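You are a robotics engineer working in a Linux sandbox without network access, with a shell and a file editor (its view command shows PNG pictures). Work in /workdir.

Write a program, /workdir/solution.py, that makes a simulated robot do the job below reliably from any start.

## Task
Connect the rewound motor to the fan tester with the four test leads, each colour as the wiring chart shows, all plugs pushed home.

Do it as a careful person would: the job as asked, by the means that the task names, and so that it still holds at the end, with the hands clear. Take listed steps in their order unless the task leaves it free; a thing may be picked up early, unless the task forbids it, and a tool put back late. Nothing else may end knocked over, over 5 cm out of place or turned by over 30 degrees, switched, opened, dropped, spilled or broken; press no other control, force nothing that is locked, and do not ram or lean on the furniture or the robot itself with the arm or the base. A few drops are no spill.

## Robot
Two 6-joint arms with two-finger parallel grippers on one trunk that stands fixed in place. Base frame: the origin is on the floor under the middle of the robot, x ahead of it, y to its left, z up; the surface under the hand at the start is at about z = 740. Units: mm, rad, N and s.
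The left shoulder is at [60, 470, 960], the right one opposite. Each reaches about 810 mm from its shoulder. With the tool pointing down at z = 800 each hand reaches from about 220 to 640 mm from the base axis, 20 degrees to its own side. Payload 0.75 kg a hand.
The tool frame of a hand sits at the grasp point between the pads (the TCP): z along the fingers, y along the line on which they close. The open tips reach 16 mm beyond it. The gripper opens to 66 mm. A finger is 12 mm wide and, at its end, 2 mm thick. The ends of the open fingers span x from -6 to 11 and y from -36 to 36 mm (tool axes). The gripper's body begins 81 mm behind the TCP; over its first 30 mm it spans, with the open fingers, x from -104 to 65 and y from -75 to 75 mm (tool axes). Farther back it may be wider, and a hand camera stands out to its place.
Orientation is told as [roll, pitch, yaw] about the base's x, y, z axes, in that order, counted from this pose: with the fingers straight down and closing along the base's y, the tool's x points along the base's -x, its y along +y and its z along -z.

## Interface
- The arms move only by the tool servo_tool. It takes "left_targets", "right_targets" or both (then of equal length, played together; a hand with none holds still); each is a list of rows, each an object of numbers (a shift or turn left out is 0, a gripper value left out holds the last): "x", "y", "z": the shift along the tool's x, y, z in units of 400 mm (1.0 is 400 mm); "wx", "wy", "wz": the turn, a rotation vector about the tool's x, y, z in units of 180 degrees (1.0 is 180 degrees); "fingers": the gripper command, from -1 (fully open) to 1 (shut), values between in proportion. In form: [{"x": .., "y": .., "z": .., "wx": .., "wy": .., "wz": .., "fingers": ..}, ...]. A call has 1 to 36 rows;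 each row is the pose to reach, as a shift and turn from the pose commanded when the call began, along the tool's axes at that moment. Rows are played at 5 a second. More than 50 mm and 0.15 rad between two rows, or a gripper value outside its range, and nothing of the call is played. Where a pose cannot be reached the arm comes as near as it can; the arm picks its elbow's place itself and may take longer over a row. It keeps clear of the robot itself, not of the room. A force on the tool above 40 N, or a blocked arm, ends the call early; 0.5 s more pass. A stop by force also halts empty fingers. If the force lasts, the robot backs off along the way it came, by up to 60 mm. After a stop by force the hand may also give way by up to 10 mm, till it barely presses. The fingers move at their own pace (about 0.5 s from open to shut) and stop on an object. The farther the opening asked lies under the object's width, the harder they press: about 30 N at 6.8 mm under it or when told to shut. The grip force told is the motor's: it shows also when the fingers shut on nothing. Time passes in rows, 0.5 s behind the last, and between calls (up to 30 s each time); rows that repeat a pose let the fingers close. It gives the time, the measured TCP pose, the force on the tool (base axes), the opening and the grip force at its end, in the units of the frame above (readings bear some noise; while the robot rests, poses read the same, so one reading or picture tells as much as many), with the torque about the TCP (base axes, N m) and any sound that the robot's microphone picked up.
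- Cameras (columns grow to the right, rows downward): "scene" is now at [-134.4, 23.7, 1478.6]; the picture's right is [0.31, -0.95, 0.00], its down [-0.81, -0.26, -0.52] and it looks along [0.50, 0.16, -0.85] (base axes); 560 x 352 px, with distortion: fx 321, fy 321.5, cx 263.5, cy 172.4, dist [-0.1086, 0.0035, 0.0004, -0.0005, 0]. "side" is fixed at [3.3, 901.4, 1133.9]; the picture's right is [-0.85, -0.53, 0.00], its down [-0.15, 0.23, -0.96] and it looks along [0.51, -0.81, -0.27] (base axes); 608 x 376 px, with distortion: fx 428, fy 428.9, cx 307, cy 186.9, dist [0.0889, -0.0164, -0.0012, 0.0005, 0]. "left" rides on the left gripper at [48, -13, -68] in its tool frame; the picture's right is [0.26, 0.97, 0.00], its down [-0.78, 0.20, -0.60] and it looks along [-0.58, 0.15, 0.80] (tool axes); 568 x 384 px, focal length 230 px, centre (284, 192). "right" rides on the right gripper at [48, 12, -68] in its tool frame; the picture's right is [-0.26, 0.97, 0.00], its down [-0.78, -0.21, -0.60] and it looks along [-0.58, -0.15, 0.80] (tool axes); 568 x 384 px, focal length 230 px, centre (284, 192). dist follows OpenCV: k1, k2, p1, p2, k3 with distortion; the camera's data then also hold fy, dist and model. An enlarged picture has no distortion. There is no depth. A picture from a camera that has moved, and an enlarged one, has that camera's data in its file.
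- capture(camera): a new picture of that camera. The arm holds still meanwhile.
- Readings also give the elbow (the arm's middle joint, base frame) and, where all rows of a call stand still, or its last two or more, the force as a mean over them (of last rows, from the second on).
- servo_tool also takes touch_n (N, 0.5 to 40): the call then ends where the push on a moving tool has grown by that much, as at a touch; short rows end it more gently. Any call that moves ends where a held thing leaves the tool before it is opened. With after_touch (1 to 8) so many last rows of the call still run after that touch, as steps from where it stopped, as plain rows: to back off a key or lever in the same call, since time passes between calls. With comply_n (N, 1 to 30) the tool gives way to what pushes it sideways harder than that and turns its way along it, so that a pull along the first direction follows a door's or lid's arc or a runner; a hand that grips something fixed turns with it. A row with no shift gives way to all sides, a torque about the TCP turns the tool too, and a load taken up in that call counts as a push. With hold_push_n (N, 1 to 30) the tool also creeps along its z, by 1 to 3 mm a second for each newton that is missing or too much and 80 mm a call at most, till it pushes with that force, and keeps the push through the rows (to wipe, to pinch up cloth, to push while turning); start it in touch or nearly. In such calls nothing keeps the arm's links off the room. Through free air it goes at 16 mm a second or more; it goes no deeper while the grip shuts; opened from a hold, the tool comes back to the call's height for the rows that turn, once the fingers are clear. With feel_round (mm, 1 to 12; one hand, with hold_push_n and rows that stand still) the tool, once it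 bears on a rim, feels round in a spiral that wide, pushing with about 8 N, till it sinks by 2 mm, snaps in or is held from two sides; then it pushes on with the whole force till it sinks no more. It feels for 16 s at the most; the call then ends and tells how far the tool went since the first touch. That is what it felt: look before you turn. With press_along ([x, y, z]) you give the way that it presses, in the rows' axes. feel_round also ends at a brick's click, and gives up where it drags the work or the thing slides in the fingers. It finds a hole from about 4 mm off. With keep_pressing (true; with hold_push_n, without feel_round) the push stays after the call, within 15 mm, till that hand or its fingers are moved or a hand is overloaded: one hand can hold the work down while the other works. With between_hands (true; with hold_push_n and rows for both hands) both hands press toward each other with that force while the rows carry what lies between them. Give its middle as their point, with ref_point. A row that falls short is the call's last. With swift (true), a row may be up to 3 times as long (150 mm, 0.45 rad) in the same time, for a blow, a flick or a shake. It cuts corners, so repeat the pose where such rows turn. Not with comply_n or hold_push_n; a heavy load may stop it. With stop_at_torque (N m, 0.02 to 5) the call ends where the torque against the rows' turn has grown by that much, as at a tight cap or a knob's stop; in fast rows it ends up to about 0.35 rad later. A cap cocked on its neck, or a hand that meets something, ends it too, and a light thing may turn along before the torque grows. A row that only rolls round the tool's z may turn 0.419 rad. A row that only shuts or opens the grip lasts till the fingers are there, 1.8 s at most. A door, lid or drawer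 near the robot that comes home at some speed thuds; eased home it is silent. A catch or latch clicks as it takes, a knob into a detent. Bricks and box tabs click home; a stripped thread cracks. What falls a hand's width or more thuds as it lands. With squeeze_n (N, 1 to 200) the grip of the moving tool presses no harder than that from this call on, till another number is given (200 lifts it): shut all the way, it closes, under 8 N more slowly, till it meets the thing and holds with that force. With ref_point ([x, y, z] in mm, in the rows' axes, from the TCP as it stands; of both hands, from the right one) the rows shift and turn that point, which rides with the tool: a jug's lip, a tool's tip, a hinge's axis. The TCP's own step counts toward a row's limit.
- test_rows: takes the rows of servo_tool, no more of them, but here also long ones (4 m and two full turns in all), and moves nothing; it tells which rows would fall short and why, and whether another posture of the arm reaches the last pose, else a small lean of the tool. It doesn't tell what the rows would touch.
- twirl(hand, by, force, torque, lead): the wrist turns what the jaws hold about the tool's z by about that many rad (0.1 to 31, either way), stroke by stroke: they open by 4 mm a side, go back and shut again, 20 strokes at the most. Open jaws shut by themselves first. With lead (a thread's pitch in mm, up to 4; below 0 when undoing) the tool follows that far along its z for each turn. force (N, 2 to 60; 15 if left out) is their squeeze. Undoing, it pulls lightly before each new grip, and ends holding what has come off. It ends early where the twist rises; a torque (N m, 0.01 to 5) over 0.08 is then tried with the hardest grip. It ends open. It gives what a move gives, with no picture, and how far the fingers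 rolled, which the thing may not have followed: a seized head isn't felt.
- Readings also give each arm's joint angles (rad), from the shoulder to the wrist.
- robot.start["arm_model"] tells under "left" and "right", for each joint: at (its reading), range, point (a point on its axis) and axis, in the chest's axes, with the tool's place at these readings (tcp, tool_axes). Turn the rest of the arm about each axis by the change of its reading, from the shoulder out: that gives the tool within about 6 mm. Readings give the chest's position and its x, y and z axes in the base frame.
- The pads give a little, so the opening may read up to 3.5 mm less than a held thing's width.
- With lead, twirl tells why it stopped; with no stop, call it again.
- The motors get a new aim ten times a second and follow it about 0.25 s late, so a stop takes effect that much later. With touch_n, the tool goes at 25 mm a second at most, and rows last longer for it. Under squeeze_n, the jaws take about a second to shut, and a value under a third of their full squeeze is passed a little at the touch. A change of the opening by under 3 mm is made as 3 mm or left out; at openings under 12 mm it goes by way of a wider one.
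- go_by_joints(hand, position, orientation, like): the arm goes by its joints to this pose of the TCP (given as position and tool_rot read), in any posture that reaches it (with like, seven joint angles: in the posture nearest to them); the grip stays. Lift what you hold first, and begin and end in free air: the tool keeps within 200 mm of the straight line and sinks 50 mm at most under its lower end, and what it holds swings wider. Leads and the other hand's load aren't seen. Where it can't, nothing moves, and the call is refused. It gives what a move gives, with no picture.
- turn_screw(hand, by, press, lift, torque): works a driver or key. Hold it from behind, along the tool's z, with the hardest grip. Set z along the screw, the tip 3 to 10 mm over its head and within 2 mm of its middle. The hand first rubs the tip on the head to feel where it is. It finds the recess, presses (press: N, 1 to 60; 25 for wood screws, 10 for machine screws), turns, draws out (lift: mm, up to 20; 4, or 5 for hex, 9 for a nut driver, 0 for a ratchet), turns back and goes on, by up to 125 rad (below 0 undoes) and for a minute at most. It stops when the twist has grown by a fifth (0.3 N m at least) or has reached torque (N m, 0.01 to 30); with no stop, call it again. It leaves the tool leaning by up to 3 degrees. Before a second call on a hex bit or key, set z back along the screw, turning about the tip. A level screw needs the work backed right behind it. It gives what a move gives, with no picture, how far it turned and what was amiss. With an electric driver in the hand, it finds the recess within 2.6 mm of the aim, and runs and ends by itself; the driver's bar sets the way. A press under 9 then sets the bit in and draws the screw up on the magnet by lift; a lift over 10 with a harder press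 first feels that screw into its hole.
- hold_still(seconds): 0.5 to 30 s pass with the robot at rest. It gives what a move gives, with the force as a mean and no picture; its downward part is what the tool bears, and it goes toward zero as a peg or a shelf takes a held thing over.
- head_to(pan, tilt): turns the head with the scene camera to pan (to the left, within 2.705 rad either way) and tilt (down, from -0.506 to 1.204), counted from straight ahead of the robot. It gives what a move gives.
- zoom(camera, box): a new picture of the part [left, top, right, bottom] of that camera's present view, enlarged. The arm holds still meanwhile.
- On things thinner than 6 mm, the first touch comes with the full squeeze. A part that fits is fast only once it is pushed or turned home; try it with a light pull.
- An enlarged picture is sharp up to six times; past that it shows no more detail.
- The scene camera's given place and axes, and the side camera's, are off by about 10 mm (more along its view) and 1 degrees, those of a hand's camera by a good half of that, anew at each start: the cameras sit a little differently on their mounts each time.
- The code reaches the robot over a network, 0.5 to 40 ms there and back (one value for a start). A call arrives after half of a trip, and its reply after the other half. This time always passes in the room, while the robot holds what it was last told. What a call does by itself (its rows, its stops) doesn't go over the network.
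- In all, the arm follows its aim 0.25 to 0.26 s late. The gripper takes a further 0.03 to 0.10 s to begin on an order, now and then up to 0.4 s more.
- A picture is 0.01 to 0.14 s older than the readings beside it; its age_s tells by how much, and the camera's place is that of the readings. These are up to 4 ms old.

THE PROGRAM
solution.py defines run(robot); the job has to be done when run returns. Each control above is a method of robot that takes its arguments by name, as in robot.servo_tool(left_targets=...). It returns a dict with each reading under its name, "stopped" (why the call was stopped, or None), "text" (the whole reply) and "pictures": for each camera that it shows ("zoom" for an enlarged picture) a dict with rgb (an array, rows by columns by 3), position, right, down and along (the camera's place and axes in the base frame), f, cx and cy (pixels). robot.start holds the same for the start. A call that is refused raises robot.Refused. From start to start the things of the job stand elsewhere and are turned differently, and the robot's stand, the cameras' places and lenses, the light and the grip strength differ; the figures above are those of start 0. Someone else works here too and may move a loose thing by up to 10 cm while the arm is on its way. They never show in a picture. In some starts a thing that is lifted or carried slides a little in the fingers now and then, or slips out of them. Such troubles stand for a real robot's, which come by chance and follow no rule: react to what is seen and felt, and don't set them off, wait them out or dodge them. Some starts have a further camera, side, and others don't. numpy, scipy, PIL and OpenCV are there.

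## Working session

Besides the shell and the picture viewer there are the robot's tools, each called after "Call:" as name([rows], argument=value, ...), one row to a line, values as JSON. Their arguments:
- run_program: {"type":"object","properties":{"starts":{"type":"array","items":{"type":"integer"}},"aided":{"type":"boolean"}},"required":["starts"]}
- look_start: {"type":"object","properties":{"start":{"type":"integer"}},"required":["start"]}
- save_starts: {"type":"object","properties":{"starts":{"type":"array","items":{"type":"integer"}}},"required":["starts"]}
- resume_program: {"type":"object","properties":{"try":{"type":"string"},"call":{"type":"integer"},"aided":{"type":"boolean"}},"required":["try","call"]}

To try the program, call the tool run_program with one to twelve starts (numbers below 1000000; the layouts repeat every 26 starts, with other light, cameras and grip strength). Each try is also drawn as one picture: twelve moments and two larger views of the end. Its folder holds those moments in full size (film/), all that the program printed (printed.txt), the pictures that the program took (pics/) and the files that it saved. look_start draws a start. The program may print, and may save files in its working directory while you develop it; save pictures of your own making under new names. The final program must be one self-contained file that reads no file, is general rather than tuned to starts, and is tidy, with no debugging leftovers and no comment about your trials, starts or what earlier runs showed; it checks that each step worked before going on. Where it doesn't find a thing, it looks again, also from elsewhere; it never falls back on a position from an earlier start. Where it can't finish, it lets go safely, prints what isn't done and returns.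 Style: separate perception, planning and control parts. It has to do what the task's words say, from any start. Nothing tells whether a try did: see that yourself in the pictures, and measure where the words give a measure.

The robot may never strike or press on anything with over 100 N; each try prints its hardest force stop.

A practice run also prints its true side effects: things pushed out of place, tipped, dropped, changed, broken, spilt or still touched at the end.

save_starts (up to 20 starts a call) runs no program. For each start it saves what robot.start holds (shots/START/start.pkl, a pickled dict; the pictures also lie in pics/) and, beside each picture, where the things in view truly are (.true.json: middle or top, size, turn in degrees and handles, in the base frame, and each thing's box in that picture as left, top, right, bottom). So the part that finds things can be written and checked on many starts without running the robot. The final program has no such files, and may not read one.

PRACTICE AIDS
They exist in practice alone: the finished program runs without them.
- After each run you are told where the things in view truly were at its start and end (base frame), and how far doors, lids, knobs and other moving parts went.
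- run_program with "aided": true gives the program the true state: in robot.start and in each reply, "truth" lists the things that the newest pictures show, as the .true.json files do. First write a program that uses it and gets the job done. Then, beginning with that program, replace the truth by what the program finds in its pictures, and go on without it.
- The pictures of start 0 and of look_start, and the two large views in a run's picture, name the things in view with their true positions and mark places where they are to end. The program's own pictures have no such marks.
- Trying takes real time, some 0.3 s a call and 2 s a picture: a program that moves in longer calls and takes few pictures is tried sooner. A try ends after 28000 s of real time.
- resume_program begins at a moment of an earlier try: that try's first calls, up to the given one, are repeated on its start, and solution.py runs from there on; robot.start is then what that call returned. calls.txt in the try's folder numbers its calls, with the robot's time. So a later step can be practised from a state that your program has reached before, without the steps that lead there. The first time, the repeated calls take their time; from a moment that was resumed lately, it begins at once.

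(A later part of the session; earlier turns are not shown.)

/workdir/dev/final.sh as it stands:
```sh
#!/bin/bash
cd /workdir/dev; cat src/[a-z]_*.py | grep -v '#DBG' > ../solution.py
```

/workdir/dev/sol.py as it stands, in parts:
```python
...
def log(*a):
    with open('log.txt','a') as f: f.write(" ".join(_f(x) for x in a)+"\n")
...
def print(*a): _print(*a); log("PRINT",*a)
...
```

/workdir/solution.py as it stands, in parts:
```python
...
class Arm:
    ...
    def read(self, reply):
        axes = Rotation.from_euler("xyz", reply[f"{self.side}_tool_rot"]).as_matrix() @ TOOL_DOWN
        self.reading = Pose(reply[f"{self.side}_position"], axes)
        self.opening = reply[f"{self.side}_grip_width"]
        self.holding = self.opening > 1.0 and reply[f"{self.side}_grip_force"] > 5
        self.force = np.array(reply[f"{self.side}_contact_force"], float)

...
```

Call:
run_program(starts=[18203,18207,18210,18212,18215,18219,18220,18221,18222,18223,18224,18225])

```text
start 18203: the program ran to its end; ended at 887 s after 595 calls; force stops 0; side effects: none; picture: runs/086_start18203/film.png
truly, at the start (base frame, mm): yellow test lead middle [371.0, 111.0, 743.0]; yellow test plug middle [388.0, 383.0, 746.0], turned -9.0 degrees; yellow test plug middle [345.0, -158.0, 746.0], turned -178.0 degrees; black test lead middle [468.0, 157.0, 743.0]; black test plug middle [428.0, 415.0, 746.0], turned 126.0 degrees; black test plug middle [509.0, -99.0, 746.0], turned -35.0 degrees; red test lead middle [382.0, 8.0, 743.0]; red test plug middle [356.0, 277.0, 746.0], turned -100.0 degrees; red test plug middle [415.0, -260.0, 746.0], turned -32.0 degrees; blue test lead middle [476.0, 91.0, 743.0]; blue test plug middle [503.0, 350.0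, 746.0], turned -77.0 degrees; blue test plug middle [456.0, -167.0, 746.0], turned -121.0 degrees; rewound motor middle [596.0, 171.0, 805.0], turned -83.0 degrees; fan tester middle [624.0, -74.0, 815.0], turned -98.0 degrees
truly, at the end (base frame, mm): yellow test lead middle [394.0, 19.0, 758.0]; yellow test plug middle [518.0, 93.0, 788.0], turned -81.0 degrees; yellow test plug middle [542.0, -86.0, 788.0], turned -99.0 degrees; black test lead middle [458.0, 112.0, 759.0]; black test plug middle [507.0, 184.0, 788.0], turned -83.0 degrees; black test plug middle [556.0, 5.0, 788.0], turned 83.0 degrees; red test lead middle [409.0, 45.0, 761.0]; red test plug middle [502.0, 230.0, 788.0], turned -81.0 degrees; red test plug middle [536.0, -132.0, 788.0], turned -99.0 degrees; blue test lead middle [406.0, 61.0, 758.0]; blue test plug middle [513.0, 139.0, 788.0], turned -82.0 degrees; blue test plug middle [549.0, -41.0, 788.0], turned -99.0 degrees; knurled thumb screw middle [342.0, -572.0, 757.0], turned -90.0 degrees; knurled thumb screw middle [388.0, -572.0, 757.0], turned -90.0 degrees; cabin fan rotor middle [387.0, -424.0, 754.0], turned -50.0 degrees; cabin fan rear guard middle [570.0, -510.0, 762.0], turned -78.0 degrees
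All eight plugs are home, as the wiring chart shows.

start 18207: the program ran to its end; ended at 841 s after 555 calls; force stops 0; side effects: none; picture: runs/086_start18207/film.png
truly, at the start (base frame, mm): yellow test lead middle [254.0, 100.0, 743.0]; yellow test plug middle [294.0, 369.0, 746.0], turned -25.0 degrees; yellow test plug middle [208.0, -168.0, 746.0], turned 62.0 degrees; black test lead middle [261.0, 24.0, 743.0]; black test plug middle [226.0, 281.0, 746.0], turned -81.0 degrees; black test plug middle [289.0, -231.0, 746.0], turned -11.0 degrees; red test lead middle [341.0, 87.0, 744.0]; red test plug middle [377.0, 350.0, 746.0], turned -87.0 degrees; red test plug middle [352.0, -133.0, 749.0], turned -26.0 degrees; blue test lead middle [341.0, -48.0, 743.0]; blue test plug middle [349.0, 210.0, 746.0], turned 161.0 degrees; blue test plug middle [320.0, -303.0, 746.0], turned -11.0 degrees; fan tester middle [503.0, -128.0, 815.0], turned -103.0 degrees; rewound motor middle [507.0, 118.0, 805.0], turned -90.0 degrees; cabin fan rotor middle [287.0, -474.0, 754.0], turned -50.0 degrees; wiring chart middle [713.0, 5.0, 928.0], turned -93.0 degrees
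truly, at the end (base frame, mm): yellow test lead middle [291.0, -5.0, 760.0]; yellow test plug middle [422.0, 49.0, 788.0], turned -89.0 degrees; yellow test plug middle [421.0, -135.0, 788.0], turned 74.0 degrees; black test lead middle [301.0, 53.0, 762.0]; black test plug middle [421.0, 141.0, 788.0], turned -89.0 degrees; black test plug middle [441.0, -45.0, 788.0], turned -103.0 degrees; red test lead middle [310.0, 11.0, 756.0]; red test plug middle [422.0, 187.0, 788.0], turned -87.0 degrees; red test plug middle [411.0, -180.0, 788.0], turned -104.0 degrees; blue test lead middle [316.0, -21.0, 760.0]; blue test plug middle [421.0, 95.0, 788.0], turned -89.0 degrees; blue test plug middle [431.0, -90.0, 788.0], turned -103.0 degrees; knurled thumb screw middle [288.0, -622.0, 757.0], turned -90.0 degrees; knurled thumb screw middle [242.0, -622.0, 757.0], turned -90.0 degrees; cabin fan rotor middle [287.0, -474.0, 754.0], turned -50.0 degrees; cabin fan rear guard middle [470.0, -560.0, 762.0], turned -78.0 degrees
All eight plugs are home, as the wiring chart shows.

start 18210: the program ran to its end; ended at 920 s after 604 calls; force stops 0; side effects: none; picture: runs/086_start18210/film.png
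truly, at the start (base frame, mm): yellow test lead middle [297.0, 197.0, 743.0]; yellow test plug middle [294.0, 469.0, 746.0], turned -25.0 degrees; yellow test plug middle [301.0, -75.0, 746.0], turned -32.0 degrees; black test lead middle [328.0, 57.0, 743.0]; black test plug middle [347.0, 317.0, 746.0], turned -100.0 degrees; black test plug middle [310.0, -202.0, 746.0], turned -32.0 degrees; red test lead middle [396.0, 124.0, 743.0]; red test plug middle [401.0, 397.0, 746.0], turned -121.0 degrees; red test plug middle [394.0, -147.0, 746.0], turned -24.0 degrees; blue test lead middle [481.0, 44.0, 743.0]; blue test plug middle [426.0, 298.0, 746.0], turned -139.0 degrees; blue test plug middle [539.0, -209.0, 746.0], turned -5.0 degrees; fan tester middle [588.0, -11.0, 815.0], turned -86.0 degrees; rewound motor middle [571.0, 236.0, 805.0], turned -79.0 degrees; cabin fan rotor middle [337.0, -374.0, 754.0], turned -50.0 degrees
truly, at the end (base frame, mm): yellow test lead middle [368.0, 51.0, 761.0]; yellow test plug middle [499.0, 152.0, 788.0], turned -84.0 degrees; yellow test plug middle [512.0, -40.0, 788.0], turned -88.0 degrees; black test lead middle [366.0, 136.0, 762.0]; black test plug middle [482.0, 243.0, 788.0], turned 99.0 degrees; black test plug middle [505.0, 52.0, 788.0], turned 95.0 degrees; red test lead middle [394.0, 88.0, 757.0]; red test plug middle [474.0, 288.0, 788.0], turned -77.0 degrees; red test plug middle [515.0, -86.0, 788.0], turned -87.0 degrees; blue test lead middle [374.0, 93.0, 758.0]; blue test plug middle [491.0, 198.0, 788.0], turned -79.0 degrees; blue test plug middle [509.0, 6.0, 788.0], turned -87.0 degrees; knurled thumb screw middle [338.0, -522.0, 757.0], turned -90.0 degrees; knurled thumb screw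 middle [292.0, -522.0, 757.0], turned -90.0 degrees; cabin fan rotor middle [337.0, -374.0, 754.0], turned -50.0 degrees; cabin fan rear guard middle [520.0, -460.0, 762.0], turned -78.0 degrees
All eight plugs are home, as the wiring chart shows.

start 18212: the program ran to its end; ended at 874 s after 608 calls; force stops 0; side effects: none; picture: runs/086_start18212/film.png
truly, at the start (base frame, mm): yellow test lead middle [291.0, 76.0, 743.0]; yellow test plug middle [282.0, 348.0, 746.0], turned -23.0 degrees; yellow test plug middle [301.0, -196.0, 746.0], turned -30.0 degrees; black test lead middle [352.0, 2.0, 743.0]; black test plug middle [349.0, 262.0, 746.0], turned -95.0 degrees; black test plug middle [356.0, -258.0, 746.0], turned -27.0 degrees; red test lead middle [388.0, 128.0, 743.0]; red test plug middle [380.0, 401.0, 746.0], turned -119.0 degrees; red test plug middle [399.0, -142.0, 746.0], turned -22.0 degrees; blue test lead middle [449.0, 18.0, 743.0]; blue test plug middle [431.0, 278.0, 746.0], turned -147.0 degrees; blue test plug middle [471.0, -241.0, 746.0], turned -13.0 degrees; fan tester middle [539.0, -79.0, 815.0], turned -88.0 degrees; rewound motor middle [559.0, 168.0, 805.0], turned -74.0 degrees; cabin fan rotor middle [337.0, -424.0, 754.0], turned -50.0 degrees
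truly, at the end (base frame, mm): yellow test lead middle [340.0, -5.0, 762.0]; yellow test plug middle [493.0, 83.0, 788.0], turned -75.0 degrees; yellow test plug middle [460.0, -105.0, 788.0], turned -90.0 degrees; black test lead middle [343.0, 45.0, 760.0]; black test plug middle [470.0, 172.0, 788.0], turned 102.0 degrees; black test plug middle [458.0, -13.0, 788.0], turned -89.0 degrees; red test lead middle [355.0, 25.0, 756.0]; red test plug middle [459.0, 217.0, 788.0], turned -73.0 degrees; red test plug middle [462.0, -151.0, 788.0], turned -89.0 degrees; blue test lead middle [343.0, 37.0, 760.0]; blue test plug middle [481.0, 128.0, 788.0], turned -75.0 degrees; blue test plug middle [459.0, -59.0, 788.0], turned -90.0 degrees; knurled thumb screw middle [292.0, -572.0, 757.0], turned -90.0 degrees; knurled thumb screw middle [338.0, -572.0, 757.0], turned -90.0 degrees; cabin fan rotor middle [337.0, -424.0, 754.0], turned -50.0 degrees; cabin fan rear guard middle [520.0, -510.0, 762.0], turned -78.0 degrees
All eight plugs are home, as the wiring chart shows.

start 18215: the program ran to its end; ended at 816 s after 549 calls; force stops 0; side effects: none; picture: runs/086_start18215/film.png
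truly, at the start (base frame, mm): yellow test lead middle [326.0, 161.0, 743.0]; yellow test plug middle [365.0, 430.0, 746.0], turned -4.0 degrees; yellow test plug middle [280.0, -106.0, 746.0], turned -15.0 degrees; black test lead middle [294.0, 82.0, 743.0]; black test plug middle [274.0, 342.0, 746.0], turned 6.0 degrees; black test plug middle [344.0, -173.0, 746.0], turned 177.0 degrees; red test lead middle [373.0, 40.0, 743.0]; red test plug middle [368.0, 313.0, 746.0], turned -121.0 degrees; red test plug middle [381.0, -231.0, 746.0], turned -18.0 degrees; blue test lead middle [429.0, 92.0, 743.0]; blue test plug middle [422.0, 353.0, 746.0], turned -149.0 degrees; blue test plug middle [440.0, -167.0, 746.0], turned -16.0 degrees; fan tester middle [555.0, -73.0, 815.0], turned -98.0 degrees; rewound motor middle [575.0, 176.0, 805.0], turned -96.0 degrees; cabin fan rotor middle [337.0, -424.0, 754.0], turned -50.0 degrees
truly, at the end (base frame, mm): yellow test lead middle [347.0, 47.0, 761.0]; yellow test plug middle [481.0, 117.0, 788.0], turned 83.0 degrees; yellow test plug middle [474.0, -85.0, 788.0], turned -93.0 degrees; black test lead middle [361.0, 122.0, 761.0]; black test plug middle [491.0, 209.0, 788.0], turned 83.0 degrees; black test plug middle [486.0, 5.0, 788.0], turned -99.0 degrees; red test lead middle [385.0, 72.0, 757.0]; red test plug middle [497.0, 254.0, 788.0], turned -94.0 degrees; red test plug middle [466.0, -131.0, 788.0], turned -100.0 degrees; blue test lead middle [358.0, 78.0, 759.0]; blue test plug middle [486.0, 163.0, 788.0], turned -95.0 degrees; blue test plug middle [479.0, -40.0, 788.0], turned -99.0 degrees; knurled thumb screw middle [338.0, -572.0, 757.0], turned -90.0 degrees; knurled thumb screw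 middle [292.0, -572.0, 757.0], turned -90.0 degrees; cabin fan rotor middle [337.0, -424.0, 754.0], turned -50.0 degrees; cabin fan rear guard middle [520.0, -510.0, 762.0], turned -78.0 degrees
All eight plugs are home, as the wiring chart shows.

start 18219: the program ran to its end; ended at 881 s after 603 calls; force stops 0; side effects: none; picture: runs/086_start18219/film.png
truly, at the start (base frame, mm): yellow test lead middle [357.0, 241.0, 743.0]; yellow test plug middle [389.0, 510.0, 746.0], turned -34.0 degrees; yellow test plug middle [319.0, -26.0, 746.0], turned -26.0 degrees; black test lead middle [362.0, 97.0, 743.0]; black test plug middle [386.0, 355.0, 746.0], turned -86.0 degrees; black test plug middle [349.0, -161.0, 746.0], turned -6.0 degrees; red test lead middle [417.0, 203.0, 743.0]; red test plug middle [429.0, 476.0, 746.0], turned -123.0 degrees; red test plug middle [408.0, -67.0, 746.0], turned -26.0 degrees; blue test lead middle [462.0, 105.0, 743.0]; blue test plug middle [467.0, 365.0, 746.0], turned -152.0 degrees; blue test plug middle [461.0, -155.0, 746.0], turned -18.0 degrees; fan tester middle [622.0, 26.0, 815.0], turned -84.0 degrees; rewound motor middle [618.0, 272.0, 805.0], turned -74.0 degrees; cabin fan rotor middle [387.0, -324.0, 754.0], turned -50.0 degrees
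truly, at the end (base frame, mm): yellow test lead middle [424.0, 121.0, 763.0]; yellow test plug middle [553.0, 182.0, 788.0], turned -73.0 degrees; yellow test plug middle [545.0, -4.0, 788.0], turned 94.0 degrees; black test lead middle [442.0, 111.0, 766.0]; black test plug middle [529.0, 270.0, 788.0], turned -72.0 degrees; black test plug middle [536.0, 87.0, 788.0], turned 97.0 degrees; red test lead middle [430.0, 119.0, 757.0]; red test plug middle [516.0, 314.0, 788.0], turned -71.0 degrees; red test plug middle [550.0, -50.0, 788.0], turned -85.0 degrees; blue test lead middle [417.0, 108.0, 757.0]; blue test plug middle [541.0, 226.0, 788.0], turned -73.0 degrees; blue test plug middle [540.0, 41.0, 788.0], turned 97.0 degrees; knurled thumb screw middle [342.0, -472.0, 757.0], turned -90.0 degrees; knurled thumb screw middle [388.0, -472.0, 757.0], turned -90.0 degrees; cabin fan rotor middle [387.0, -324.0, 754.0], turned -50.0 degrees; cabin fan rear guard middle [570.0, -410.0, 762.0], turned -78.0 degrees
All eight plugs are home, as the wiring chart shows.

start 18220: the program ran to its end; ended at 942 s after 614 calls; force stops 0; side effects: none; picture: runs/086_start18220/film.png
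truly, at the start (base frame, mm): yellow test lead middle [271.0, 147.0, 743.0]; yellow test plug middle [274.0, 419.0, 746.0], turned -26.0 degrees; yellow test plug middle [268.0, -125.0, 746.0], turned -33.0 degrees; black test lead middle [317.0, 82.0, 743.0]; black test plug middle [303.0, 343.0, 746.0], turned -93.0 degrees; black test plug middle [332.0, -176.0, 746.0], turned -25.0 degrees; red test lead middle [422.0, 203.0, 743.0]; red test plug middle [475.0, 471.0, 746.0], turned -119.0 degrees; red test plug middle [371.0, -63.0, 746.0], turned 2.0 degrees; blue test lead middle [431.0, 120.0, 743.0]; blue test plug middle [415.0, 377.0, 746.0], turned -87.0 degrees; blue test plug middle [450.0, -137.0, 746.0], turned -18.0 degrees; fan tester middle [557.0, -23.0, 815.0], turned -95.0 degrees; rewound motor middle [575.0, 225.0, 805.0], turned -78.0 degrees; cabin fan rotor middle [337.0, -374.0, 754.0], turned -50.0 degrees
truly, at the end (base frame, mm): yellow test lead middle [350.0, 54.0, 764.0]; yellow test plug middle [501.0, 142.0, 788.0], turned -78.0 degrees; yellow test plug middle [476.0, -39.0, 788.0], turned -97.0 degrees; black test lead middle [355.0, 142.0, 761.0]; black test plug middle [485.0, 233.0, 788.0], turned -76.0 degrees; black test plug middle [485.0, 53.0, 788.0], turned 85.0 degrees; red test lead middle [366.0, 93.0, 757.0]; red test plug middle [477.0, 278.0, 788.0], turned -72.0 degrees; red test plug middle [471.0, -84.0, 788.0], turned 87.0 degrees; blue test lead middle [361.0, 108.0, 759.0]; blue test plug middle [493.0, 188.0, 788.0], turned -79.0 degrees; blue test plug middle [480.0, 7.0, 788.0], turned -98.0 degrees; knurled thumb screw middle [292.0, -522.0, 757.0], turned -90.0 degrees; knurled thumb screw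 middle [338.0, -522.0, 757.0], turned -90.0 degrees; cabin fan rotor middle [337.0, -374.0, 754.0], turned -50.0 degrees; cabin fan rear guard middle [520.0, -460.0, 762.0], turned -78.0 degrees
All eight plugs are home, as the wiring chart shows.

start 18221: the program ran to its end; ended at 985 s after 647 calls; force stops 0; side effects: none; picture: runs/086_start18221/film.png
truly, at the start (base frame, mm): yellow test lead middle [286.0, 159.0, 743.0]; yellow test plug middle [338.0, 425.0, 746.0], turned -108.0 degrees; yellow test plug middle [236.0, -108.0, 746.0], turned -62.0 degrees; black test lead middle [288.0, 86.0, 743.0]; black test plug middle [294.0, 340.0, 746.0], turned -54.0 degrees; black test plug middle [294.0, -167.0, 746.0], turned -31.0 degrees; red test lead middle [370.0, 132.0, 743.0]; red test plug middle [406.0, 403.0, 746.0], turned -161.0 degrees; red test plug middle [338.0, -136.0, 746.0], turned 140.0 degrees; blue test lead middle [370.0, -16.0, 743.0]; blue test plug middle [349.0, 240.0, 746.0], turned -125.0 degrees; blue test plug middle [393.0, -271.0, 746.0], turned -33.0 degrees; fan tester middle [498.0, -81.0, 815.0], turned -101.0 degrees; rewound motor middle [516.0, 156.0, 805.0], turned -90.0 degrees; cabin fan rotor middle [287.0, -424.0, 754.0], turned -50.0 degrees; wiring chart middle [732.0, 27.0, 928.0], turned -90.0 degrees
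truly, at the end (base frame, mm): yellow test lead middle [286.0, 17.0, 761.0]; yellow test plug middle [429.0, 87.0, 788.0], turned -91.0 degrees; yellow test plug middle [417.0, -91.0, 788.0], turned -101.0 degrees; black test lead middle [307.0, 75.0, 760.0]; black test plug middle [429.0, 179.0, 788.0], turned 89.0 degrees; black test plug middle [433.0, -1.0, 788.0], turned 81.0 degrees; red test lead middle [316.0, 53.0, 757.0]; red test plug middle [430.0, 225.0, 788.0], turned -81.0 degrees; red test plug middle [408.0, -137.0, 788.0], turned -102.0 degrees; blue test lead middle [320.0, 13.0, 759.0]; blue test plug middle [429.0, 133.0, 788.0], turned -87.0 degrees; blue test plug middle [425.0, -46.0, 788.0], turned -101.0 degrees; knurled thumb screw middle [288.0, -572.0, 757.0], turned -90.0 degrees; knurled thumb screw middle [242.0, -572.0, 757.0], turned -90.0 degrees; cabin fan rotor middle [287.0, -424.0, 754.0], turned -50.0 degrees; cabin fan rear guard middle [470.0, -510.0, 762.0], turned -78.0 degrees
Setback: the fingers did not get astride the red plug.
All eight plugs are home, as the wiring chart shows.

start 18222: the program ran to its end; ended at 914 s after 616 calls; force stops 0; side effects: none; picture: runs/086_start18222/film.png
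truly, at the start (base frame, mm): yellow test lead middle [311.0, 89.0, 743.0]; yellow test plug middle [311.0, 361.0, 746.0], turned -71.0 degrees; yellow test plug middle [306.0, -181.0, 747.0], turned -83.0 degrees; black test lead middle [290.0, -6.0, 743.0]; black test plug middle [291.0, 251.0, 746.0], turned -107.0 degrees; black test plug middle [296.0, -263.0, 746.0], turned -40.0 degrees; red test lead middle [383.0, -54.0, 743.0]; red test plug middle [348.0, 215.0, 746.0], turned -113.0 degrees; red test plug middle [423.0, -321.0, 746.0], turned -28.0 degrees; blue test lead middle [386.0, 55.0, 744.0]; blue test plug middle [375.0, 312.0, 746.0], turned -150.0 degrees; blue test plug middle [409.0, -193.0, 748.0], turned -8.0 degrees; fan tester middle [518.0, -105.0, 815.0], turned -96.0 degrees; rewound motor middle [522.0, 156.0, 805.0], turned -94.0 degrees; wiring chart middle [723.0, -20.0, 928.0], turned -92.0 degrees; cabin fan rotor middle [287.0, -474.0, 754.0], turned -50.0 degrees
truly, at the end (base frame, mm): yellow test lead middle [312.0, 23.0, 758.0]; yellow test plug middle [431.0, 94.0, 788.0], turned -92.0 degrees; yellow test plug middle [437.0, -119.0, 788.0], turned -98.0 degrees; black test lead middle [315.0, 84.0, 762.0]; black test plug middle [438.0, 185.0, 788.0], turned -91.0 degrees; black test plug middle [447.0, -27.0, 788.0], turned 85.0 degrees; red test lead middle [343.0, 43.0, 756.0]; red test plug middle [442.0, 231.0, 788.0], turned -96.0 degrees; red test plug middle [431.0, -164.0, 788.0], turned -98.0 degrees; blue test lead middle [313.0, 43.0, 760.0]; blue test plug middle [434.0, 139.0, 788.0], turned -91.0 degrees; blue test plug middle [442.0, -73.0, 788.0], turned -98.0 degrees; knurled thumb screw middle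 [288.0, -622.0, 757.0], turned -90.0 degrees; cabin fan rotor middle [287.0, -474.0, 754.0], turned -50.0 degrees; knurled thumb screw middle [242.0, -622.0, 757.0], turned -90.0 degrees; cabin fan rear guard middle [470.0, -560.0, 762.0], turned -78.0 degrees
All eight plugs are home, as the wiring chart shows.

start 18223: the program ran to its end; ended at 959 s after 619 calls; force stops 0; side effects: none; picture: runs/086_start18223/film.png
truly, at the start (base frame, mm): yellow test lead middle [340.0, 137.0, 743.0]; yellow test plug middle [344.0, 409.0, 746.0], turned -23.0 degrees; yellow test plug middle [330.0, -134.0, 746.0], turned -40.0 degrees; black test lead middle [349.0, 76.0, 743.0]; black test plug middle [300.0, 330.0, 746.0], turned -22.0 degrees; black test plug middle [382.0, -178.0, 746.0], turned -9.0 degrees; red test lead middle [470.0, 50.0, 743.0]; red test plug middle [446.0, 305.0, 746.0], turned -67.0 degrees; red test plug middle [516.0, -207.0, 746.0], turned -21.0 degrees; blue test lead middle [460.0, 106.0, 743.0]; blue test plug middle [484.0, 366.0, 746.0], turned -162.0 degrees; blue test plug middle [432.0, -151.0, 746.0], turned -17.0 degrees; rewound motor middle [619.0, 279.0, 805.0], turned -78.0 degrees; fan tester middle [607.0, 30.0, 815.0], turned -104.0 degrees; cabin fan rotor middle [387.0, -324.0, 754.0], turned -50.0 degrees
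truly, at the end (base frame, mm): yellow test lead middle [399.0, 127.0, 762.0]; yellow test plug middle [547.0, 194.0, 788.0], turned -78.0 degrees; yellow test plug middle [525.0, 27.0, 788.0], turned 74.0 degrees; black test lead middle [406.0, 207.0, 764.0]; black test plug middle [530.0, 285.0, 788.0], turned -77.0 degrees; black test plug middle [547.0, 116.0, 788.0], turned 78.0 degrees; red test lead middle [403.0, 159.0, 758.0]; red test plug middle [521.0, 330.0, 788.0], turned -76.0 degrees; red test plug middle [513.0, -17.0, 788.0], turned -107.0 degrees; blue test lead middle [411.0, 165.0, 759.0]; blue test plug middle [539.0, 240.0, 788.0], turned -76.0 degrees; blue test plug middle [537.0, 71.0, 788.0], turned 77.0 degrees; knurled thumb screw middle [342.0, -472.0, 757.0], turned -90.0 degrees; knurled thumb screw middle [388.0, -472.0, 757.0], turned -90.0 degrees; cabin fan rotor middle [387.0, -324.0, 754.0], turned -50.0 degrees; cabin fan rear guard middle [570.0, -410.0, 762.0], turned -78.0 degrees
All eight plugs are home, as the wiring chart shows.

start 18224: the program ran to its end; ended at 948 s after 639 calls; force stops 0; side effects: none; picture: runs/086_start18224/film.png
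truly, at the start (base frame, mm): yellow test lead middle [313.0, 113.0, 743.0]; yellow test plug middle [329.0, 385.0, 746.0], turned -29.0 degrees; yellow test plug middle [296.0, -158.0, 746.0], turned -36.0 degrees; black test lead middle [268.0, 11.0, 743.0]; black test plug middle [264.0, 272.0, 746.0], turned -95.0 degrees; black test plug middle [272.0, -248.0, 746.0], turned -27.0 degrees; red test lead middle [361.0, 82.0, 743.0]; red test plug middle [373.0, 354.0, 746.0], turned -123.0 degrees; red test plug middle [353.0, -189.0, 746.0], turned -26.0 degrees; blue test lead middle [432.0, 73.0, 743.0]; blue test plug middle [440.0, 333.0, 746.0], turned -153.0 degrees; blue test plug middle [427.0, -187.0, 746.0], turned -19.0 degrees; fan tester middle [542.0, -62.0, 815.0], turned -101.0 degrees; rewound motor middle [547.0, 179.0, 805.0], turned -94.0 degrees; cabin fan rotor middle [337.0, -424.0, 754.0], turned -50.0 degrees
truly, at the end (base frame, mm): yellow test lead middle [327.0, 56.0, 758.0]; yellow test plug middle [455.0, 117.0, 788.0], turned 84.0 degrees; yellow test plug middle [460.0, -70.0, 788.0], turned 81.0 degrees; black test lead middle [340.0, 132.0, 763.0]; black test plug middle [462.0, 208.0, 788.0], turned -92.0 degrees; black test plug middle [477.0, 21.0, 788.0], turned -54.0 degrees; red test lead middle [357.0, 81.0, 756.0]; red test plug middle [465.0, 254.0, 788.0], turned -87.0 degrees; red test plug middle [451.0, -115.0, 788.0], turned -102.0 degrees; blue test lead middle [336.0, 63.0, 760.0]; blue test plug middle [460.0, 163.0, 788.0], turned -94.0 degrees; blue test plug middle [468.0, -24.0, 788.0], turned -102.0 degrees; knurled thumb screw middle [338.0, -572.0, 757.0], turned -90.0 degrees; knurled thumb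 screw middle [292.0, -572.0, 757.0], turned -90.0 degrees; cabin fan rotor middle [337.0, -424.0, 754.0], turned -50.0 degrees; cabin fan rear guard middle [520.0, -510.0, 762.0], turned -78.0 degrees
Setback: the fingers did not get astride the blue plug.
All eight plugs are home, as the wiring chart shows.

start 18225: the program ran to its end; ended at 938 s after 613 calls; force stops 0; side effects: none; picture: runs/086_start18225/film.png
truly, at the start (base frame, mm): yellow test lead middle [302.0, 199.0, 743.0]; yellow test plug middle [295.0, 468.0, 746.0], turned -36.0 degrees; yellow test plug middle [327.0, -70.0, 746.0], turned 16.0 degrees; black test lead middle [316.0, 83.0, 743.0]; black test plug middle [320.0, 340.0, 746.0], turned -71.0 degrees; black test plug middle [317.0, -174.0, 746.0], turned -37.0 degrees; red test lead middle [491.0, 212.0, 743.0]; red test plug middle [528.0, 483.0, 746.0], turned -128.0 degrees; red test plug middle [456.0, -57.0, 746.0], turned -31.0 degrees; blue test lead middle [418.0, 51.0, 743.0]; blue test plug middle [463.0, 307.0, 746.0], turned -161.0 degrees; blue test plug middle [377.0, -205.0, 746.0], turned -27.0 degrees; rewound motor middle [581.0, 222.0, 805.0], turned -83.0 degrees; fan tester middle [584.0, -12.0, 815.0], turned -87.0 degrees; cabin fan rotor middle [337.0, -374.0, 754.0], turned -50.0 degrees
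truly, at the end (base frame, mm): yellow test lead middle [390.0, 97.0, 760.0]; yellow test plug middle [503.0, 144.0, 788.0], turned -88.0 degrees; yellow test plug middle [508.0, -40.0, 788.0], turned 93.0 degrees; black test lead middle [418.0, 76.0, 769.0]; black test plug middle [492.0, 235.0, 788.0], turned -80.0 degrees; black test plug middle [502.0, 52.0, 788.0], turned 94.0 degrees; red test lead middle [404.0, 115.0, 756.0]; red test plug middle [486.0, 281.0, 788.0], turned 95.0 degrees; red test plug middle [510.0, -86.0, 788.0], turned -87.0 degrees; blue test lead middle [377.0, 86.0, 757.0]; blue test plug middle [497.0, 190.0, 788.0], turned -81.0 degrees; blue test plug middle [503.0, 6.0, 788.0], turned 117.0 degrees; knurled thumb screw middle [338.0, -522.0, 757.0], turned -90.0 degrees; knurled thumb screw middle [292.0, -522.0, 757.0], turned -90.0 degrees; cabin fan rotor middle [337.0, -374.0, 754.0], turned -50.0 degrees; cabin fan rear guard middle [520.0, -460.0, 762.0], turned -78.0 degrees
Setback: the left arm was stopped: stopped in row 2 (left hand): the held thing left the tool; the commanded pose is now the measured one.
All eight plugs are home, as the wiring chart shows.
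```

```bash
cd /workdir/dev; for d in ../runs/086_*; do echo -n "${d: -5} snaps $(grep -c "heard.*snap" $d/log.txt) other $(grep "heard" $d/log.txt | grep -vc snap) stops $(grep -c stopped $d/log.txt) eased $(grep -c eased $d/log.txt); "; done; echo; python3 summ.py 086 | cut -c1-200 | grep -E "^==|<<|STOP|NO |RESEAT" ; grep -n -B14 -A14 "held thing left" ../runs/086_start18225/log.txt | cut -c1-170 | head -50
cat > t55.py <<'E'
import glob,re,numpy as np
for runs in (['070','071','075','077'],['086']):
    rows=[]
    for f in sorted(sum((glob.glob(f'/workdir/runs/{r}_*/log.txt') for r in runs),[])):
        s=None
        for l in open(f):
            n=[float(x) for x in re.findall(r'-?\d+\.?\d*',l)]
            if l.startswith('CHOICE'): s=None
            if l.startswith('soft width'): s=n
            if l.startswith('held') and s: rows.append((s[0]>13.7 or s[3]>18,n[8],n[4],n[12])); s=None
    R=np.array(rows)
    for k in (0,1): print(runs,k,(R[:,0]==k).sum(),'z,pitch,share',np.percentile(R[R[:,0]==k,1:],[0,10,50,90,100],axis=0).T.round(1).tolist())
E
python3 t55.py
```

```text
18203 snaps 8 other 0 stops 0 eased 6; 18207 snaps 8 other 0 stops 0 eased 2; 18210 snaps 8 other 0 stops 0 eased 0; 18212 snaps 8 other 0 stops 0 eased 6; 18215 snaps 8 other 0 stops 0 eased 5; 18219 snaps 8 other 0 stops 0 eased 1; 18220 snaps 8 other 0 stops 0 eased 8; 18221 snaps 8 other 0 stops 0 eased 5; 18222 snaps 8 other 0 stops 0 eased 6; 18223 snaps 8 other 0 stops 0 eased 2; 18224 snaps 8 other 0 stops 0 eased 0; 18225 snaps 8 other 0 stops 2 eased 12; 
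== 086_start18203
  yel/m l t20 r0 s0 @530 a(-0 -1 1) sw13 w12 i-5/12 z0 p1 e8(-0.6 0.1)>(7.8 0.4 -0.8) SNAP F4 n10 d7 <<All eight plugs are home, as the wiring chart shows.>>
== 086_start18207
  yel/t r t25 r-20 s-15 @501 a(-0 -0 1) sw13 w12 i0/12 z0 p5 e2(0.0 0.2)>(8.5 0.5 -0.5) SNAP F5 n8 d5 <<All eight plugs are home, as the wiring chart shows.>>
== 086_start18210
  yel/m l t30 r0 s0 @550 a(1 -1 1) sw12 w12 i0/12 z0 p10 e3(-0.3 0.3)>(7.1 -0.1 0.5) SNAP F5 n8 d5 <<All eight plugs are home, as the wiring chart shows.>>
== 086_start18212
  yel/m l t15 r5 s0 @546 ROLLED 20.87 0.47 15.00 a(-1 -0 1) sw13 w12 i-25/7 z0 p-4 e2(0.0 -0.4)>(7.0 -1.1 -0.6) SNAP F4 n12 d6 <<All eight plugs are home, as the wiring chart shows.>>
== 086_start18215
  yel/t r t25 r-5 s0 @487 a(-3 0 2) sw12 w12 i0/12 z-0 p4 e3(-0.1 -0.2)>(7.4 0.6 -0.0) SNAP F6 n13 d7 <<All eight plugs are home, as the wiring chart shows.>>
== 086_start18219
  yel/t l t35 r0 s0 @524 a(0 3 1) sw12 w12 i-20/7 z-1 p15 e3(-0.3 -0.6)>(-1.4 -1.4 -1.1) e7(-0.4 0.2)>(6.3 -0.5 0.3) SNAP F5 n13 d6 <<All eight plugs are home, as the wiring chart shows.>>
== 086_start18220
  yel/m l t20 r10 s15 @548 a(-0 -2 1) sw14 w12 i-25/12 z-0 p-0 e4(0.2 0.3)>(5.4 -0.2 -0.3) SNAP F9 n18 d7 <<All eight plugs are home, as the wiring chart shows.>>
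== 086_start18221
  red/t r t-30 r15 s0 TOW28 @251 a(-1 1 5) a(-2 3 5) a(0 -1 5) <<Setback: the fingers did not get astride the red plug.>>
  yel/m l t20 r0 s0 @588 a(1 -1 1) sw12 w12 i0/12 z-0 p1 e3(0.2 0.2)>(6.6 0.1 -0.7) SNAP F6 n12 d6 <<All eight plugs are home, as the wiring chart shows.>>
== 086_start18222
  red/m l t20 r-5 s0 @554 a(-3 -2 1) sw12 w12 i5/12 z0 p0 e5(0.3 0.2)>(4.6 -0.1 -0.7) SNAP F4 n14 d11 <<All eight plugs are home, as the wiring chart shows.>>
== 086_start18223
  yel/t l t30 r5 s0 @565 a(0 1 1) sw12 w12 i-5/12 z-0 p10 e3(-0.1 0.3)>(7.8 0.2 -0.2) SNAP F3 n6 d5 <<All eight plugs are home, as the wiring chart shows.>>
== 086_start18224
  blu/t r t-30 r0 s0 TOW28 @58 a(-0 3 5) a(-1 -1 4) a(-1 2 4) <<Setback: the fingers did not get astride the blue plug.>>
  bla/t r t35 r0 s0 @570 a(-8 2 2) a(-3 1 4) sw13 w12 i15/12 z-1 p14 e3(-0.1 0.9)>(5.9 0.2 0.6) SNAP F5 n10 d6 <<All eight plugs are home, as the wiring chart shows.>>
== 086_start18225
  red/m l t30 r10 s180 TOW28 @406 a(1 -1 1) sw2 w2 lay aside ([440.  440.  746.5] 80.42) [STOP the held thing left the tool; the 429] <<Setback: the left arm was stopped: stopped in row 2 (left hand):
  yel/m l t30 r0 s0 @557 a(0 -1 2) sw13 w12 i0/12 z-1 p10 e3(0.3 0.5)>(6.3 -0.2 -0.7) SNAP F3 n10 d8 <<All eight plugs are home, as the wiring chart shows.>>
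497-  edge [-4.4 -1.8 -2.8] [ 0.8 -0.1 -0.6]
498-  edge [-0.1  0.4  0.1] [-0.2  0.1  0. ]
499-  land 4.50 [0.1 0.5 4.9] -0.50 False
500-  land 3.00 [ 1.1 -0.   2.2] -1.20 False
501-  land 1.50 [1.1 0.1 2.2] -2.70 False
502-  land 0.00 [0.9 0.5 1.6] 0.50 False
503-  land -1.50 [1.6 0.2 1.7] 4.20 False
504-  land -3.00 [1.6 0.4 1.5] 9.50 False
505-refit [502.3 329.5 745.5] [79.8 -0.1  1.7] 1.00 65
506-      d091_plug
507-astride 1.12 -1.29 1.21 [-5.3  2.3 13.8]
508-soft width 2.40 [-8.2  0.8 16.8]
509-width 2.40 [-6.7  1.6 16.2]
510-lay aside ([440.  440.  746.5] 80.42)
511:   stopped: stopped in row 2 (left hand): the held thing left the tool; the commanded pose is now the measured one call 429
512:PRINT Setback: the left arm was stopped: stopped in row 2 (left hand): the held thing left the tool; the commanded pose is now the measured one.
513-track motor 0 0.99 [0. 0. 0.][ 0.  0. -0.]
514-track tester 0 0.95 [ 0. -0.  0.][0. 0. 0.]
515-lying yellow ((1.30 [291.5 458.5] 89.00) (1.30 [357.  -65.5] -93.50))
516-lying red ((1.29 [447.5 390.5] 96.00))
517-CHOICE red motor 0.00 (left 15.00 -20.00 -15.00 0.00 False) call 436
518-sight ((1.30 [2. 5. 0.] -2.50))
519-refit [451.3 398.8 740.3] [95.8 -0.2 -0.2] 1.00 173
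520-      d092_plug
521-direction -1.00 6.64 5.48 1.00
522-cover 189 ()
523-SEEN [ 7.8 -4.6 -6.2][ 0.   0.  -0.2] 0.25
524-refit [450.8 396.5 742.5] [96.   1.1 -0.1] 0.97 177
525-      d093_plug
526-direction -1.00 6.48 5.81 1.00
['070', '071', '075', '077'] 0 266 z,pitch,share [[-2.6, -0.6, 0.1, 0.8, 3.5], [-11.2, -0.4, 0.3, 0.8, 10.6], [0.6, 0.9, 1.0, 1.0, 1.0]]
['070', '071', '075', '077'] 1 125 z,pitch,share [[-4.4, -0.8, 0.2, 1.4, 3.0], [-1.3, -0.5, 0.5, 1.0, 1.9], [0.5, 0.9, 1.0, 1.0, 1.0]]
['086'] 0 72 z,pitch,share [[-2.8, -0.5, 0.2, 0.8, 3.3], [-10.8, -0.2, 0.4, 1.1, 10.9], [0.6, 0.9, 1.0, 1.0, 1.0]]
['086'] 1 24 z,pitch,share [[-3.0, -0.7, -0.1, 0.8, 1.2], [-0.9, -0.6, 0.4, 0.8, 1.2], [0.6, 0.9, 1.0, 1.0, 1.0]]
```

```bash
cd /workdir/dev; ./final.sh; cd /workdir; wc -l solution.py; awk 'length>120' solution.py | wc -l; grep -n "DBG" solution.py | head; grep -n -i -E "open\(|pickle|truth|imwrite|\.save\(" solution.py | head; python3 -c "import ast;ast.parse(open('solution.py').read());print('ok')"; python3 -m pyflakes solution.py 2>&1 | head
```

```text
2171 solution.py
0
ok
python3.13: No module named pyflakes
```

```bash
cd /workdir; cat dev/final.sh; echo ---; cat dev/build.sh; echo ---; ls -l --time-style=full-iso solution.py dev/src; echo ---; grep -n "DBG" dev/src/*.py | wc -l; grep -h "DBG" dev/src/*.py | cut -c1-170 | head -60; echo ---; find /workdir -maxdepth 3 -path '*086*' | head -20
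```

```text
#!/bin/bash
cd /workdir/dev; cat src/[a-z]_*.py | grep -v '#DBG' > ../solution.py
---
#!/bin/bash
# build.sh [extra files...]: development build with logging; final.sh makes the clean program
cd /workdir/dev; cat src/[a-z]_*.py dbg.py > sol.py; cat sol.py "$@" > ../solution.py
---
-rw-r--r-- 1 agent agent 103945 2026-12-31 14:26:52.237068762 +0000 solution.py

dev/src:
total 132
-rw-r--r-- 1 agent agent  5415 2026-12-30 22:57:46.581424066 +0000 a_head.py
-rw-r--r-- 1 agent agent 10125 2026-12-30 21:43:55.063354945 +0000 b_view.py
-rw-r--r-- 1 agent agent 12716 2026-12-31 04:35:40.618057779 +0000 c_plug.py
-rw-r--r-- 1 agent agent  8847 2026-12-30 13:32:17.389641963 +0000 d_panel.py
-rw-r--r-- 1 agent agent  4124 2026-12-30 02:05:34.277122910 +0000 e_chart.py
-rw-r--r-- 1 agent agent  3839 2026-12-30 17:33:43.175740773 +0000 h_kin.py
-rw-r--r-- 1 agent agent 16386 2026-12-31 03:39:47.601895184 +0000 i_plan.py
-rw-r--r-- 1 agent agent 10503 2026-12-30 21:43:55.063546135 +0000 m_arm.py
-rw-r--r-- 1 agent agent 16827 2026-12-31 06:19:03.391366855 +0000 p_skills.py
-rw-r--r-- 1 agent agent 19128 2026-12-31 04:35:40.620247009 +0000 t_job.py
---
50
    log("direction", end, width, bare, unhidden)  #DBG
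    log("cover", len(next(iter(covers.values()))), [(k, v) for k, v in areas.items() if v > 0.5])  #DBG
        dbg(view, "caught", [view.tool @ held @ strips[::3]])  #DBG
    log("inspect", colour, view.warp(colour_mask(view, colour), top).mean())  #DBG
    log("words", best, second, slip)  #DBG
        dbg(view, "high", ringpts(fit.pose))  #DBG
        log("lookout", likeness, fmt(guess.step_to(fit.pose)), fit.share, fit.count)  #DBG
        log("track", panel.name, swing, likeness, fmt(moved))  #DBG
            trace(control, reply)  #DBG
        log("calibrate", self.side, share)  #DBG
            log("  edge", self.pose @ point - goal @ point, goal.step_to(self.pose)[3:] / DEG)  #DBG
            log("  land", height, self.pose.position - goal.position, self.force[2] - free, bool(stopped))  #DBG
    log("sight", [(s, p.position - expected.position, wrapped(p.heading - expected.heading) / DEG) for s, p in found])  #DBG
        log("refit", fit.pose.position, Rotation.from_matrix(fit.pose.axes).as_euler("ZXY") / DEG, fit.share, fit.count)  #DBG
        dbg(view, "plug", plugpts(view, fit.pose))  #DBG
        log("astride", along, aside, above, arm.force)  #DBG
    log("soft width", arm.opening, arm.force)  #DBG
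        log("  eased", arm.opening, arm.force, arm.pose.position)  #DBG
    log("width", arm.opening, arm.force)  #DBG
        log("ROLLED", plug_roll(plug) / DEG, cost, suited and suited.roll / DEG)  #DBG
    log("held", fmt(held.step_to(fit.pose)), "abs", fmt(Grasp("left", 20 * DEG).held.step_to(fit.pose)), fit.share, fit.count)  #DBG
    dbg(view, "held", plugpts(view, arm.pose @ fit.pose))  #DBG
        log("second look")  #DBG
    log("standing fit", fit.pose.position, Rotation.from_matrix(fit.pose.axes).as_euler("ZYX") / DEG, fit.share, fit.count)  #DBG
    dbg(view, "plug", plugpts(view, fit.pose))  #DBG
    log("insertion", cost, approach and (approach.wriggle / DEG, approach.roll / DEG))  #DBG
                log("twist", fmt(self.face.step_to(face)))  #DBG
        dbg(close, "near", ringpts(fit.pose) + plugpts(close, self.arm.pose @ self.held)); dbg(wide, "wide", ringpts(fit.pose))  #DBG
        log("measure", fmt(self.face.step_to(fit.pose)), fit.share, fit.count)  #DBG
        log("  tip", self.tip)  #DBG
            log("  enter", depth, self.tip, self.arm.force @ self.face.axes)  #DBG
        log("entered?", self.tip, self.arm.force @ self.face.axes)  #DBG
        log("MISSED, bias", self.bias, self.tip)  #DBG
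            log("  press", force, push.travel, push.sway @ self.face.axes * 0.42, self.arm.force @ self.face.axes)  #DBG
        log("PUSH", self.panel.name, self.socket, self.arm.side, "snap", int(self.snapped), "F", force, "strokes", stroke + 1, "travel", push.travel - travels[0])  #DBG
        log("  slack", self.tip, self.arm.force @ self.face.axes)  #DBG
MOST_SETBACKS = 9  #DBG
                            log("panel", panel.name, panel.pose.position, panel.pose.heading / DEG)  #DBG
                        log("GAP", side, fmt(panel.pose.step_to(seen)))  #DBG
                    else: log("GAP", side, "not seen")  #DBG
        log("adopt", offsets["left"] / DEG, offsets["right"] / DEG, shift)  #DBG
                log("chart", sockets)  #DBG
        log("lying", colour, [(s, p.position[:2], p.heading / DEG) for s, p in best_apart(found, 0.8)])  #DBG
        log("CHOICE", task.colour, task.panel.name, 0.0 if grasp else np.inf, grasp and (grasp.side, grasp.tilt / DEG, grasp.roll / DEG, grasp.skew / DEG, grasp.ahead, gr
            log("SEEN", fmt(gap), strain(arm.side, task.grasp.tool(seen)))  #DBG
        except Setback as setback:  #DBG
            log("TROUBLE", setback, "call", CALLS[0])  #DBG
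            raise  #DBG
        log("RESEAT", colour, panel.name, "call", CALLS[0])  #DBG
                log("lay aside", place and (place.position, place.heading / DEG))  #DBG
---
/workdir/runs/075_start13003/d086_near.jpg
/workdir/runs/063_start2601/d086_plug.jpg
/workdir/runs/070_start7807/d086_held.jpg
/workdir/runs/062_start33/d086_held.jpg
/workdir/runs/077_start15618/d086_wide.jpg
/workdir/runs/053_start3/d086_plug.jpg
/workdir/runs/077_start15608/d086_held.jpg
/workdir/runs/050_start7/d086_high.jpg
/workdir/runs/067_start5203/d086_caught.jpg
/workdir/runs/067_start5214/d086_held.jpg
/workdir/runs/033_start1/d086_plug.jpg
/workdir/runs/042_start4/d086_plug.jpg
/workdir/runs/070_start7819/d086_held.jpg
/workdir/runs/050_start2/d086_wide.jpg
/workdir/runs/045_start9/d086_wide.jpg
/workdir/runs/067_start5216/d086_plug.jpg
/workdir/runs/033_start4/d086_high.jpg
/workdir/runs/071_start10414/d086_caught.jpg
/workdir/runs/053_start12/d086_plug.jpg
/workdir/runs/075_start13017/d086_plug.jpg
```

```bash
cd /workdir; grep -n "MOST_SETBACKS" dev/src/*.py; echo ---; grep -n -B6 -A4 -E "except Setback as setback:  #DBG|else: log" dev/src/t_job.py | cut -c1-150; echo ---; cat dev/dbg.py | head -60; echo ---; ls -d runs/086* ; ls -l --time-style=full-iso dev/sol.py runs/086_start18225/printed.txt; ls runs/086_start18225 | grep -v '^d[0-9]'
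```

```text
dev/src/t_job.py:13:MOST_ROUNDS, MOST_SETBACKS = 40, 16
dev/src/t_job.py:14:MOST_SETBACKS = 9  #DBG
dev/src/t_job.py:62:            if not self.missing() or setbacks >= MOST_SETBACKS:
---
162-                if risk(side, [panel.pose @ overlook], self.boxes, doubt=20.0) < np.inf:
163-                    self.travel(arm, panel.pose @ overlook, opening=WIDE_OPEN)
164-                    if seen := sight_bare_panel(arm, panel):
165-                        log("GAP", side, fmt(panel.pose.step_to(seen)))  #DBG
166-                        sightings.append(Sighting(side, arm.reading, by_head, arm.pose.inverse @ seen))
167-                        self.adopt(*fit_offsets(sightings))
168:                    else: log("GAP", side, "not seen")  #DBG
169-            self.park(arm)
170-            self.track_panel(panel)
171-            if np.linalg.norm(panel.pose.position - self.head.shift - by_head.position) > 8:
172-                raise Setback(f"the {panel.name} was moved while the hand looked at it")
--
318-            arm = self.arms[task.grasp.side]
319-            held = take_plug(arm, task.colour, task.grasp, task.plug, self.boxes)
320-            if not task.grasp.towing:
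321-                held, _ = refit_held(arm, task.colour, held)
322-                self.check_free(arm, task, held)
323-                self.connect(arm, task, held)
324:        except Setback as setback:  #DBG
325-            log("TROUBLE", setback, "call", CALLS[0])  #DBG
326-            raise  #DBG
327-        finally:
328-            if task.socket not in task.panel.plugs:
---

np.set_printoptions(precision=1,suppress=True,linewidth=250)
LOG=[]
def _f(x):
    if isinstance(x,(float,np.floating)): return f"{x:.2f}"
    if isinstance(x,(list,tuple)): return "("+" ".join(_f(y) for y in x)+")"
    return str(x)
def log(*a):
    with open('log.txt','a') as f: f.write(" ".join(_f(x) for x in a)+"\n")
def fmt(s): return f"{s[:3]}{s[3:]/DEG}"
N=[0]
def dbg(view,name,clouds):
    im=view.rgb.astype(np.uint8).copy()
    for pts in clouds:
        for p in np.clip(view.project(pts),-999,9999): cv2.circle(im,(int(round(p[0]*16)),int(round(p[1]*16))),8,(0,255,0),-1,shift=4)
    N[0]+=1; cv2.imwrite(f"d{N[0]:03d}_{name}.jpg",im[:,:,::-1],[cv2.IMWRITE_JPEG_QUALITY,92]); log(f"      d{N[0]:03d}_{name}") if name in('plug','near','high') else None
def plugpts(view,pose): return [pose@convex_outline(view,pose,c,2.0)[0] for c in (PLUG_BODY,PLUG_PIN,PLUG_SLEEVE)]
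def ringpts(pose): return [pose@(circle(r,n)+(0,y,0)) for y in SOCKET_Y for r,n in ((RING_RADIUS,24),(HOLE_RADIUS,8))]
_print=print
def print(*a): _print(*a); log("PRINT",*a)
CALLS=[0]
def trace(control,reply):
    CALLS[0]+=1
    for line in reply["text"].splitlines():
        if line.startswith("heard"): log("  ",line,"call",CALLS[0])
    if reply.get("stopped") and "as much as was asked" not in reply["stopped"]: log("   stopped:",reply["stopped"][:110],"call",CALLS[0])
    if control=="capture" or control=="zoom": TRUTH[0]=reply.get("truth")
TRUTH=[None]
def truth_of(*names):
    t=TRUTH[0]
    if not t: return ""
    t=t['things'] if isinstance(t,dict) else t
    return [(x['name'][:6],np.array(x['centre']),x.get('yaw')) for x in t if any(n in x['name'] for n in names)]
import pickle as _pk
def _state(job):
    P=lambda p:(p.position,p.axes)
    return dict(panels=[(p.name,P(p.pose),p.pattern,p.words,dict(p.plugs),set(p.proud)) for p in job.panels.values()],sockets=job.sockets,edge=job.edge,shift=job.head.shift,arms={s:(a.offsets,P(a.mount)) for s,a in job.arms.items()})
def _restore(job,s):
    job.panels={n:Panel(n,Pose(*p),a,w,pl,pr) for n,p,a,w,pl,pr in s['panels']}; job.sockets=s['sockets']; job.edge=s['edge']; job.head.shift=s['shift']
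    for k,(o,m) in s['arms'].items(): job.arms[k].offsets=o; job.arms[k].mount=Pose(*m)
_work=Job.work
def _saving(job):
    if job.sockets: _pk.dump(_state(job),open(f'state_{CALLS[0]}.pkl','wb'))
    return _work(job)
Job.work=_saving
---
runs/086_start18203
runs/086_start18207
runs/086_start18210
runs/086_start18212
runs/086_start18215
runs/086_start18219
runs/086_start18220
runs/086_start18221
runs/086_start18222
runs/086_start18223
runs/086_start18224
runs/086_start18225
-rw-r--r-- 1 agent agent 110296 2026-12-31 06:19:03.397190204 +0000 dev/sol.py
-rw-r--r-- 1 agent agent    192 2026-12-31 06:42:11.986530500 +0000 runs/086_start18225/printed.txt
calls.txt
film
film.png
log.txt
pics
printed.txt
solution.py
state_112.pkl
state_170.pkl
state_225.pkl
state_271.pkl
state_339.pkl
state_402.pkl
state_432.pkl
state_497.pkl
state_553.pkl
```

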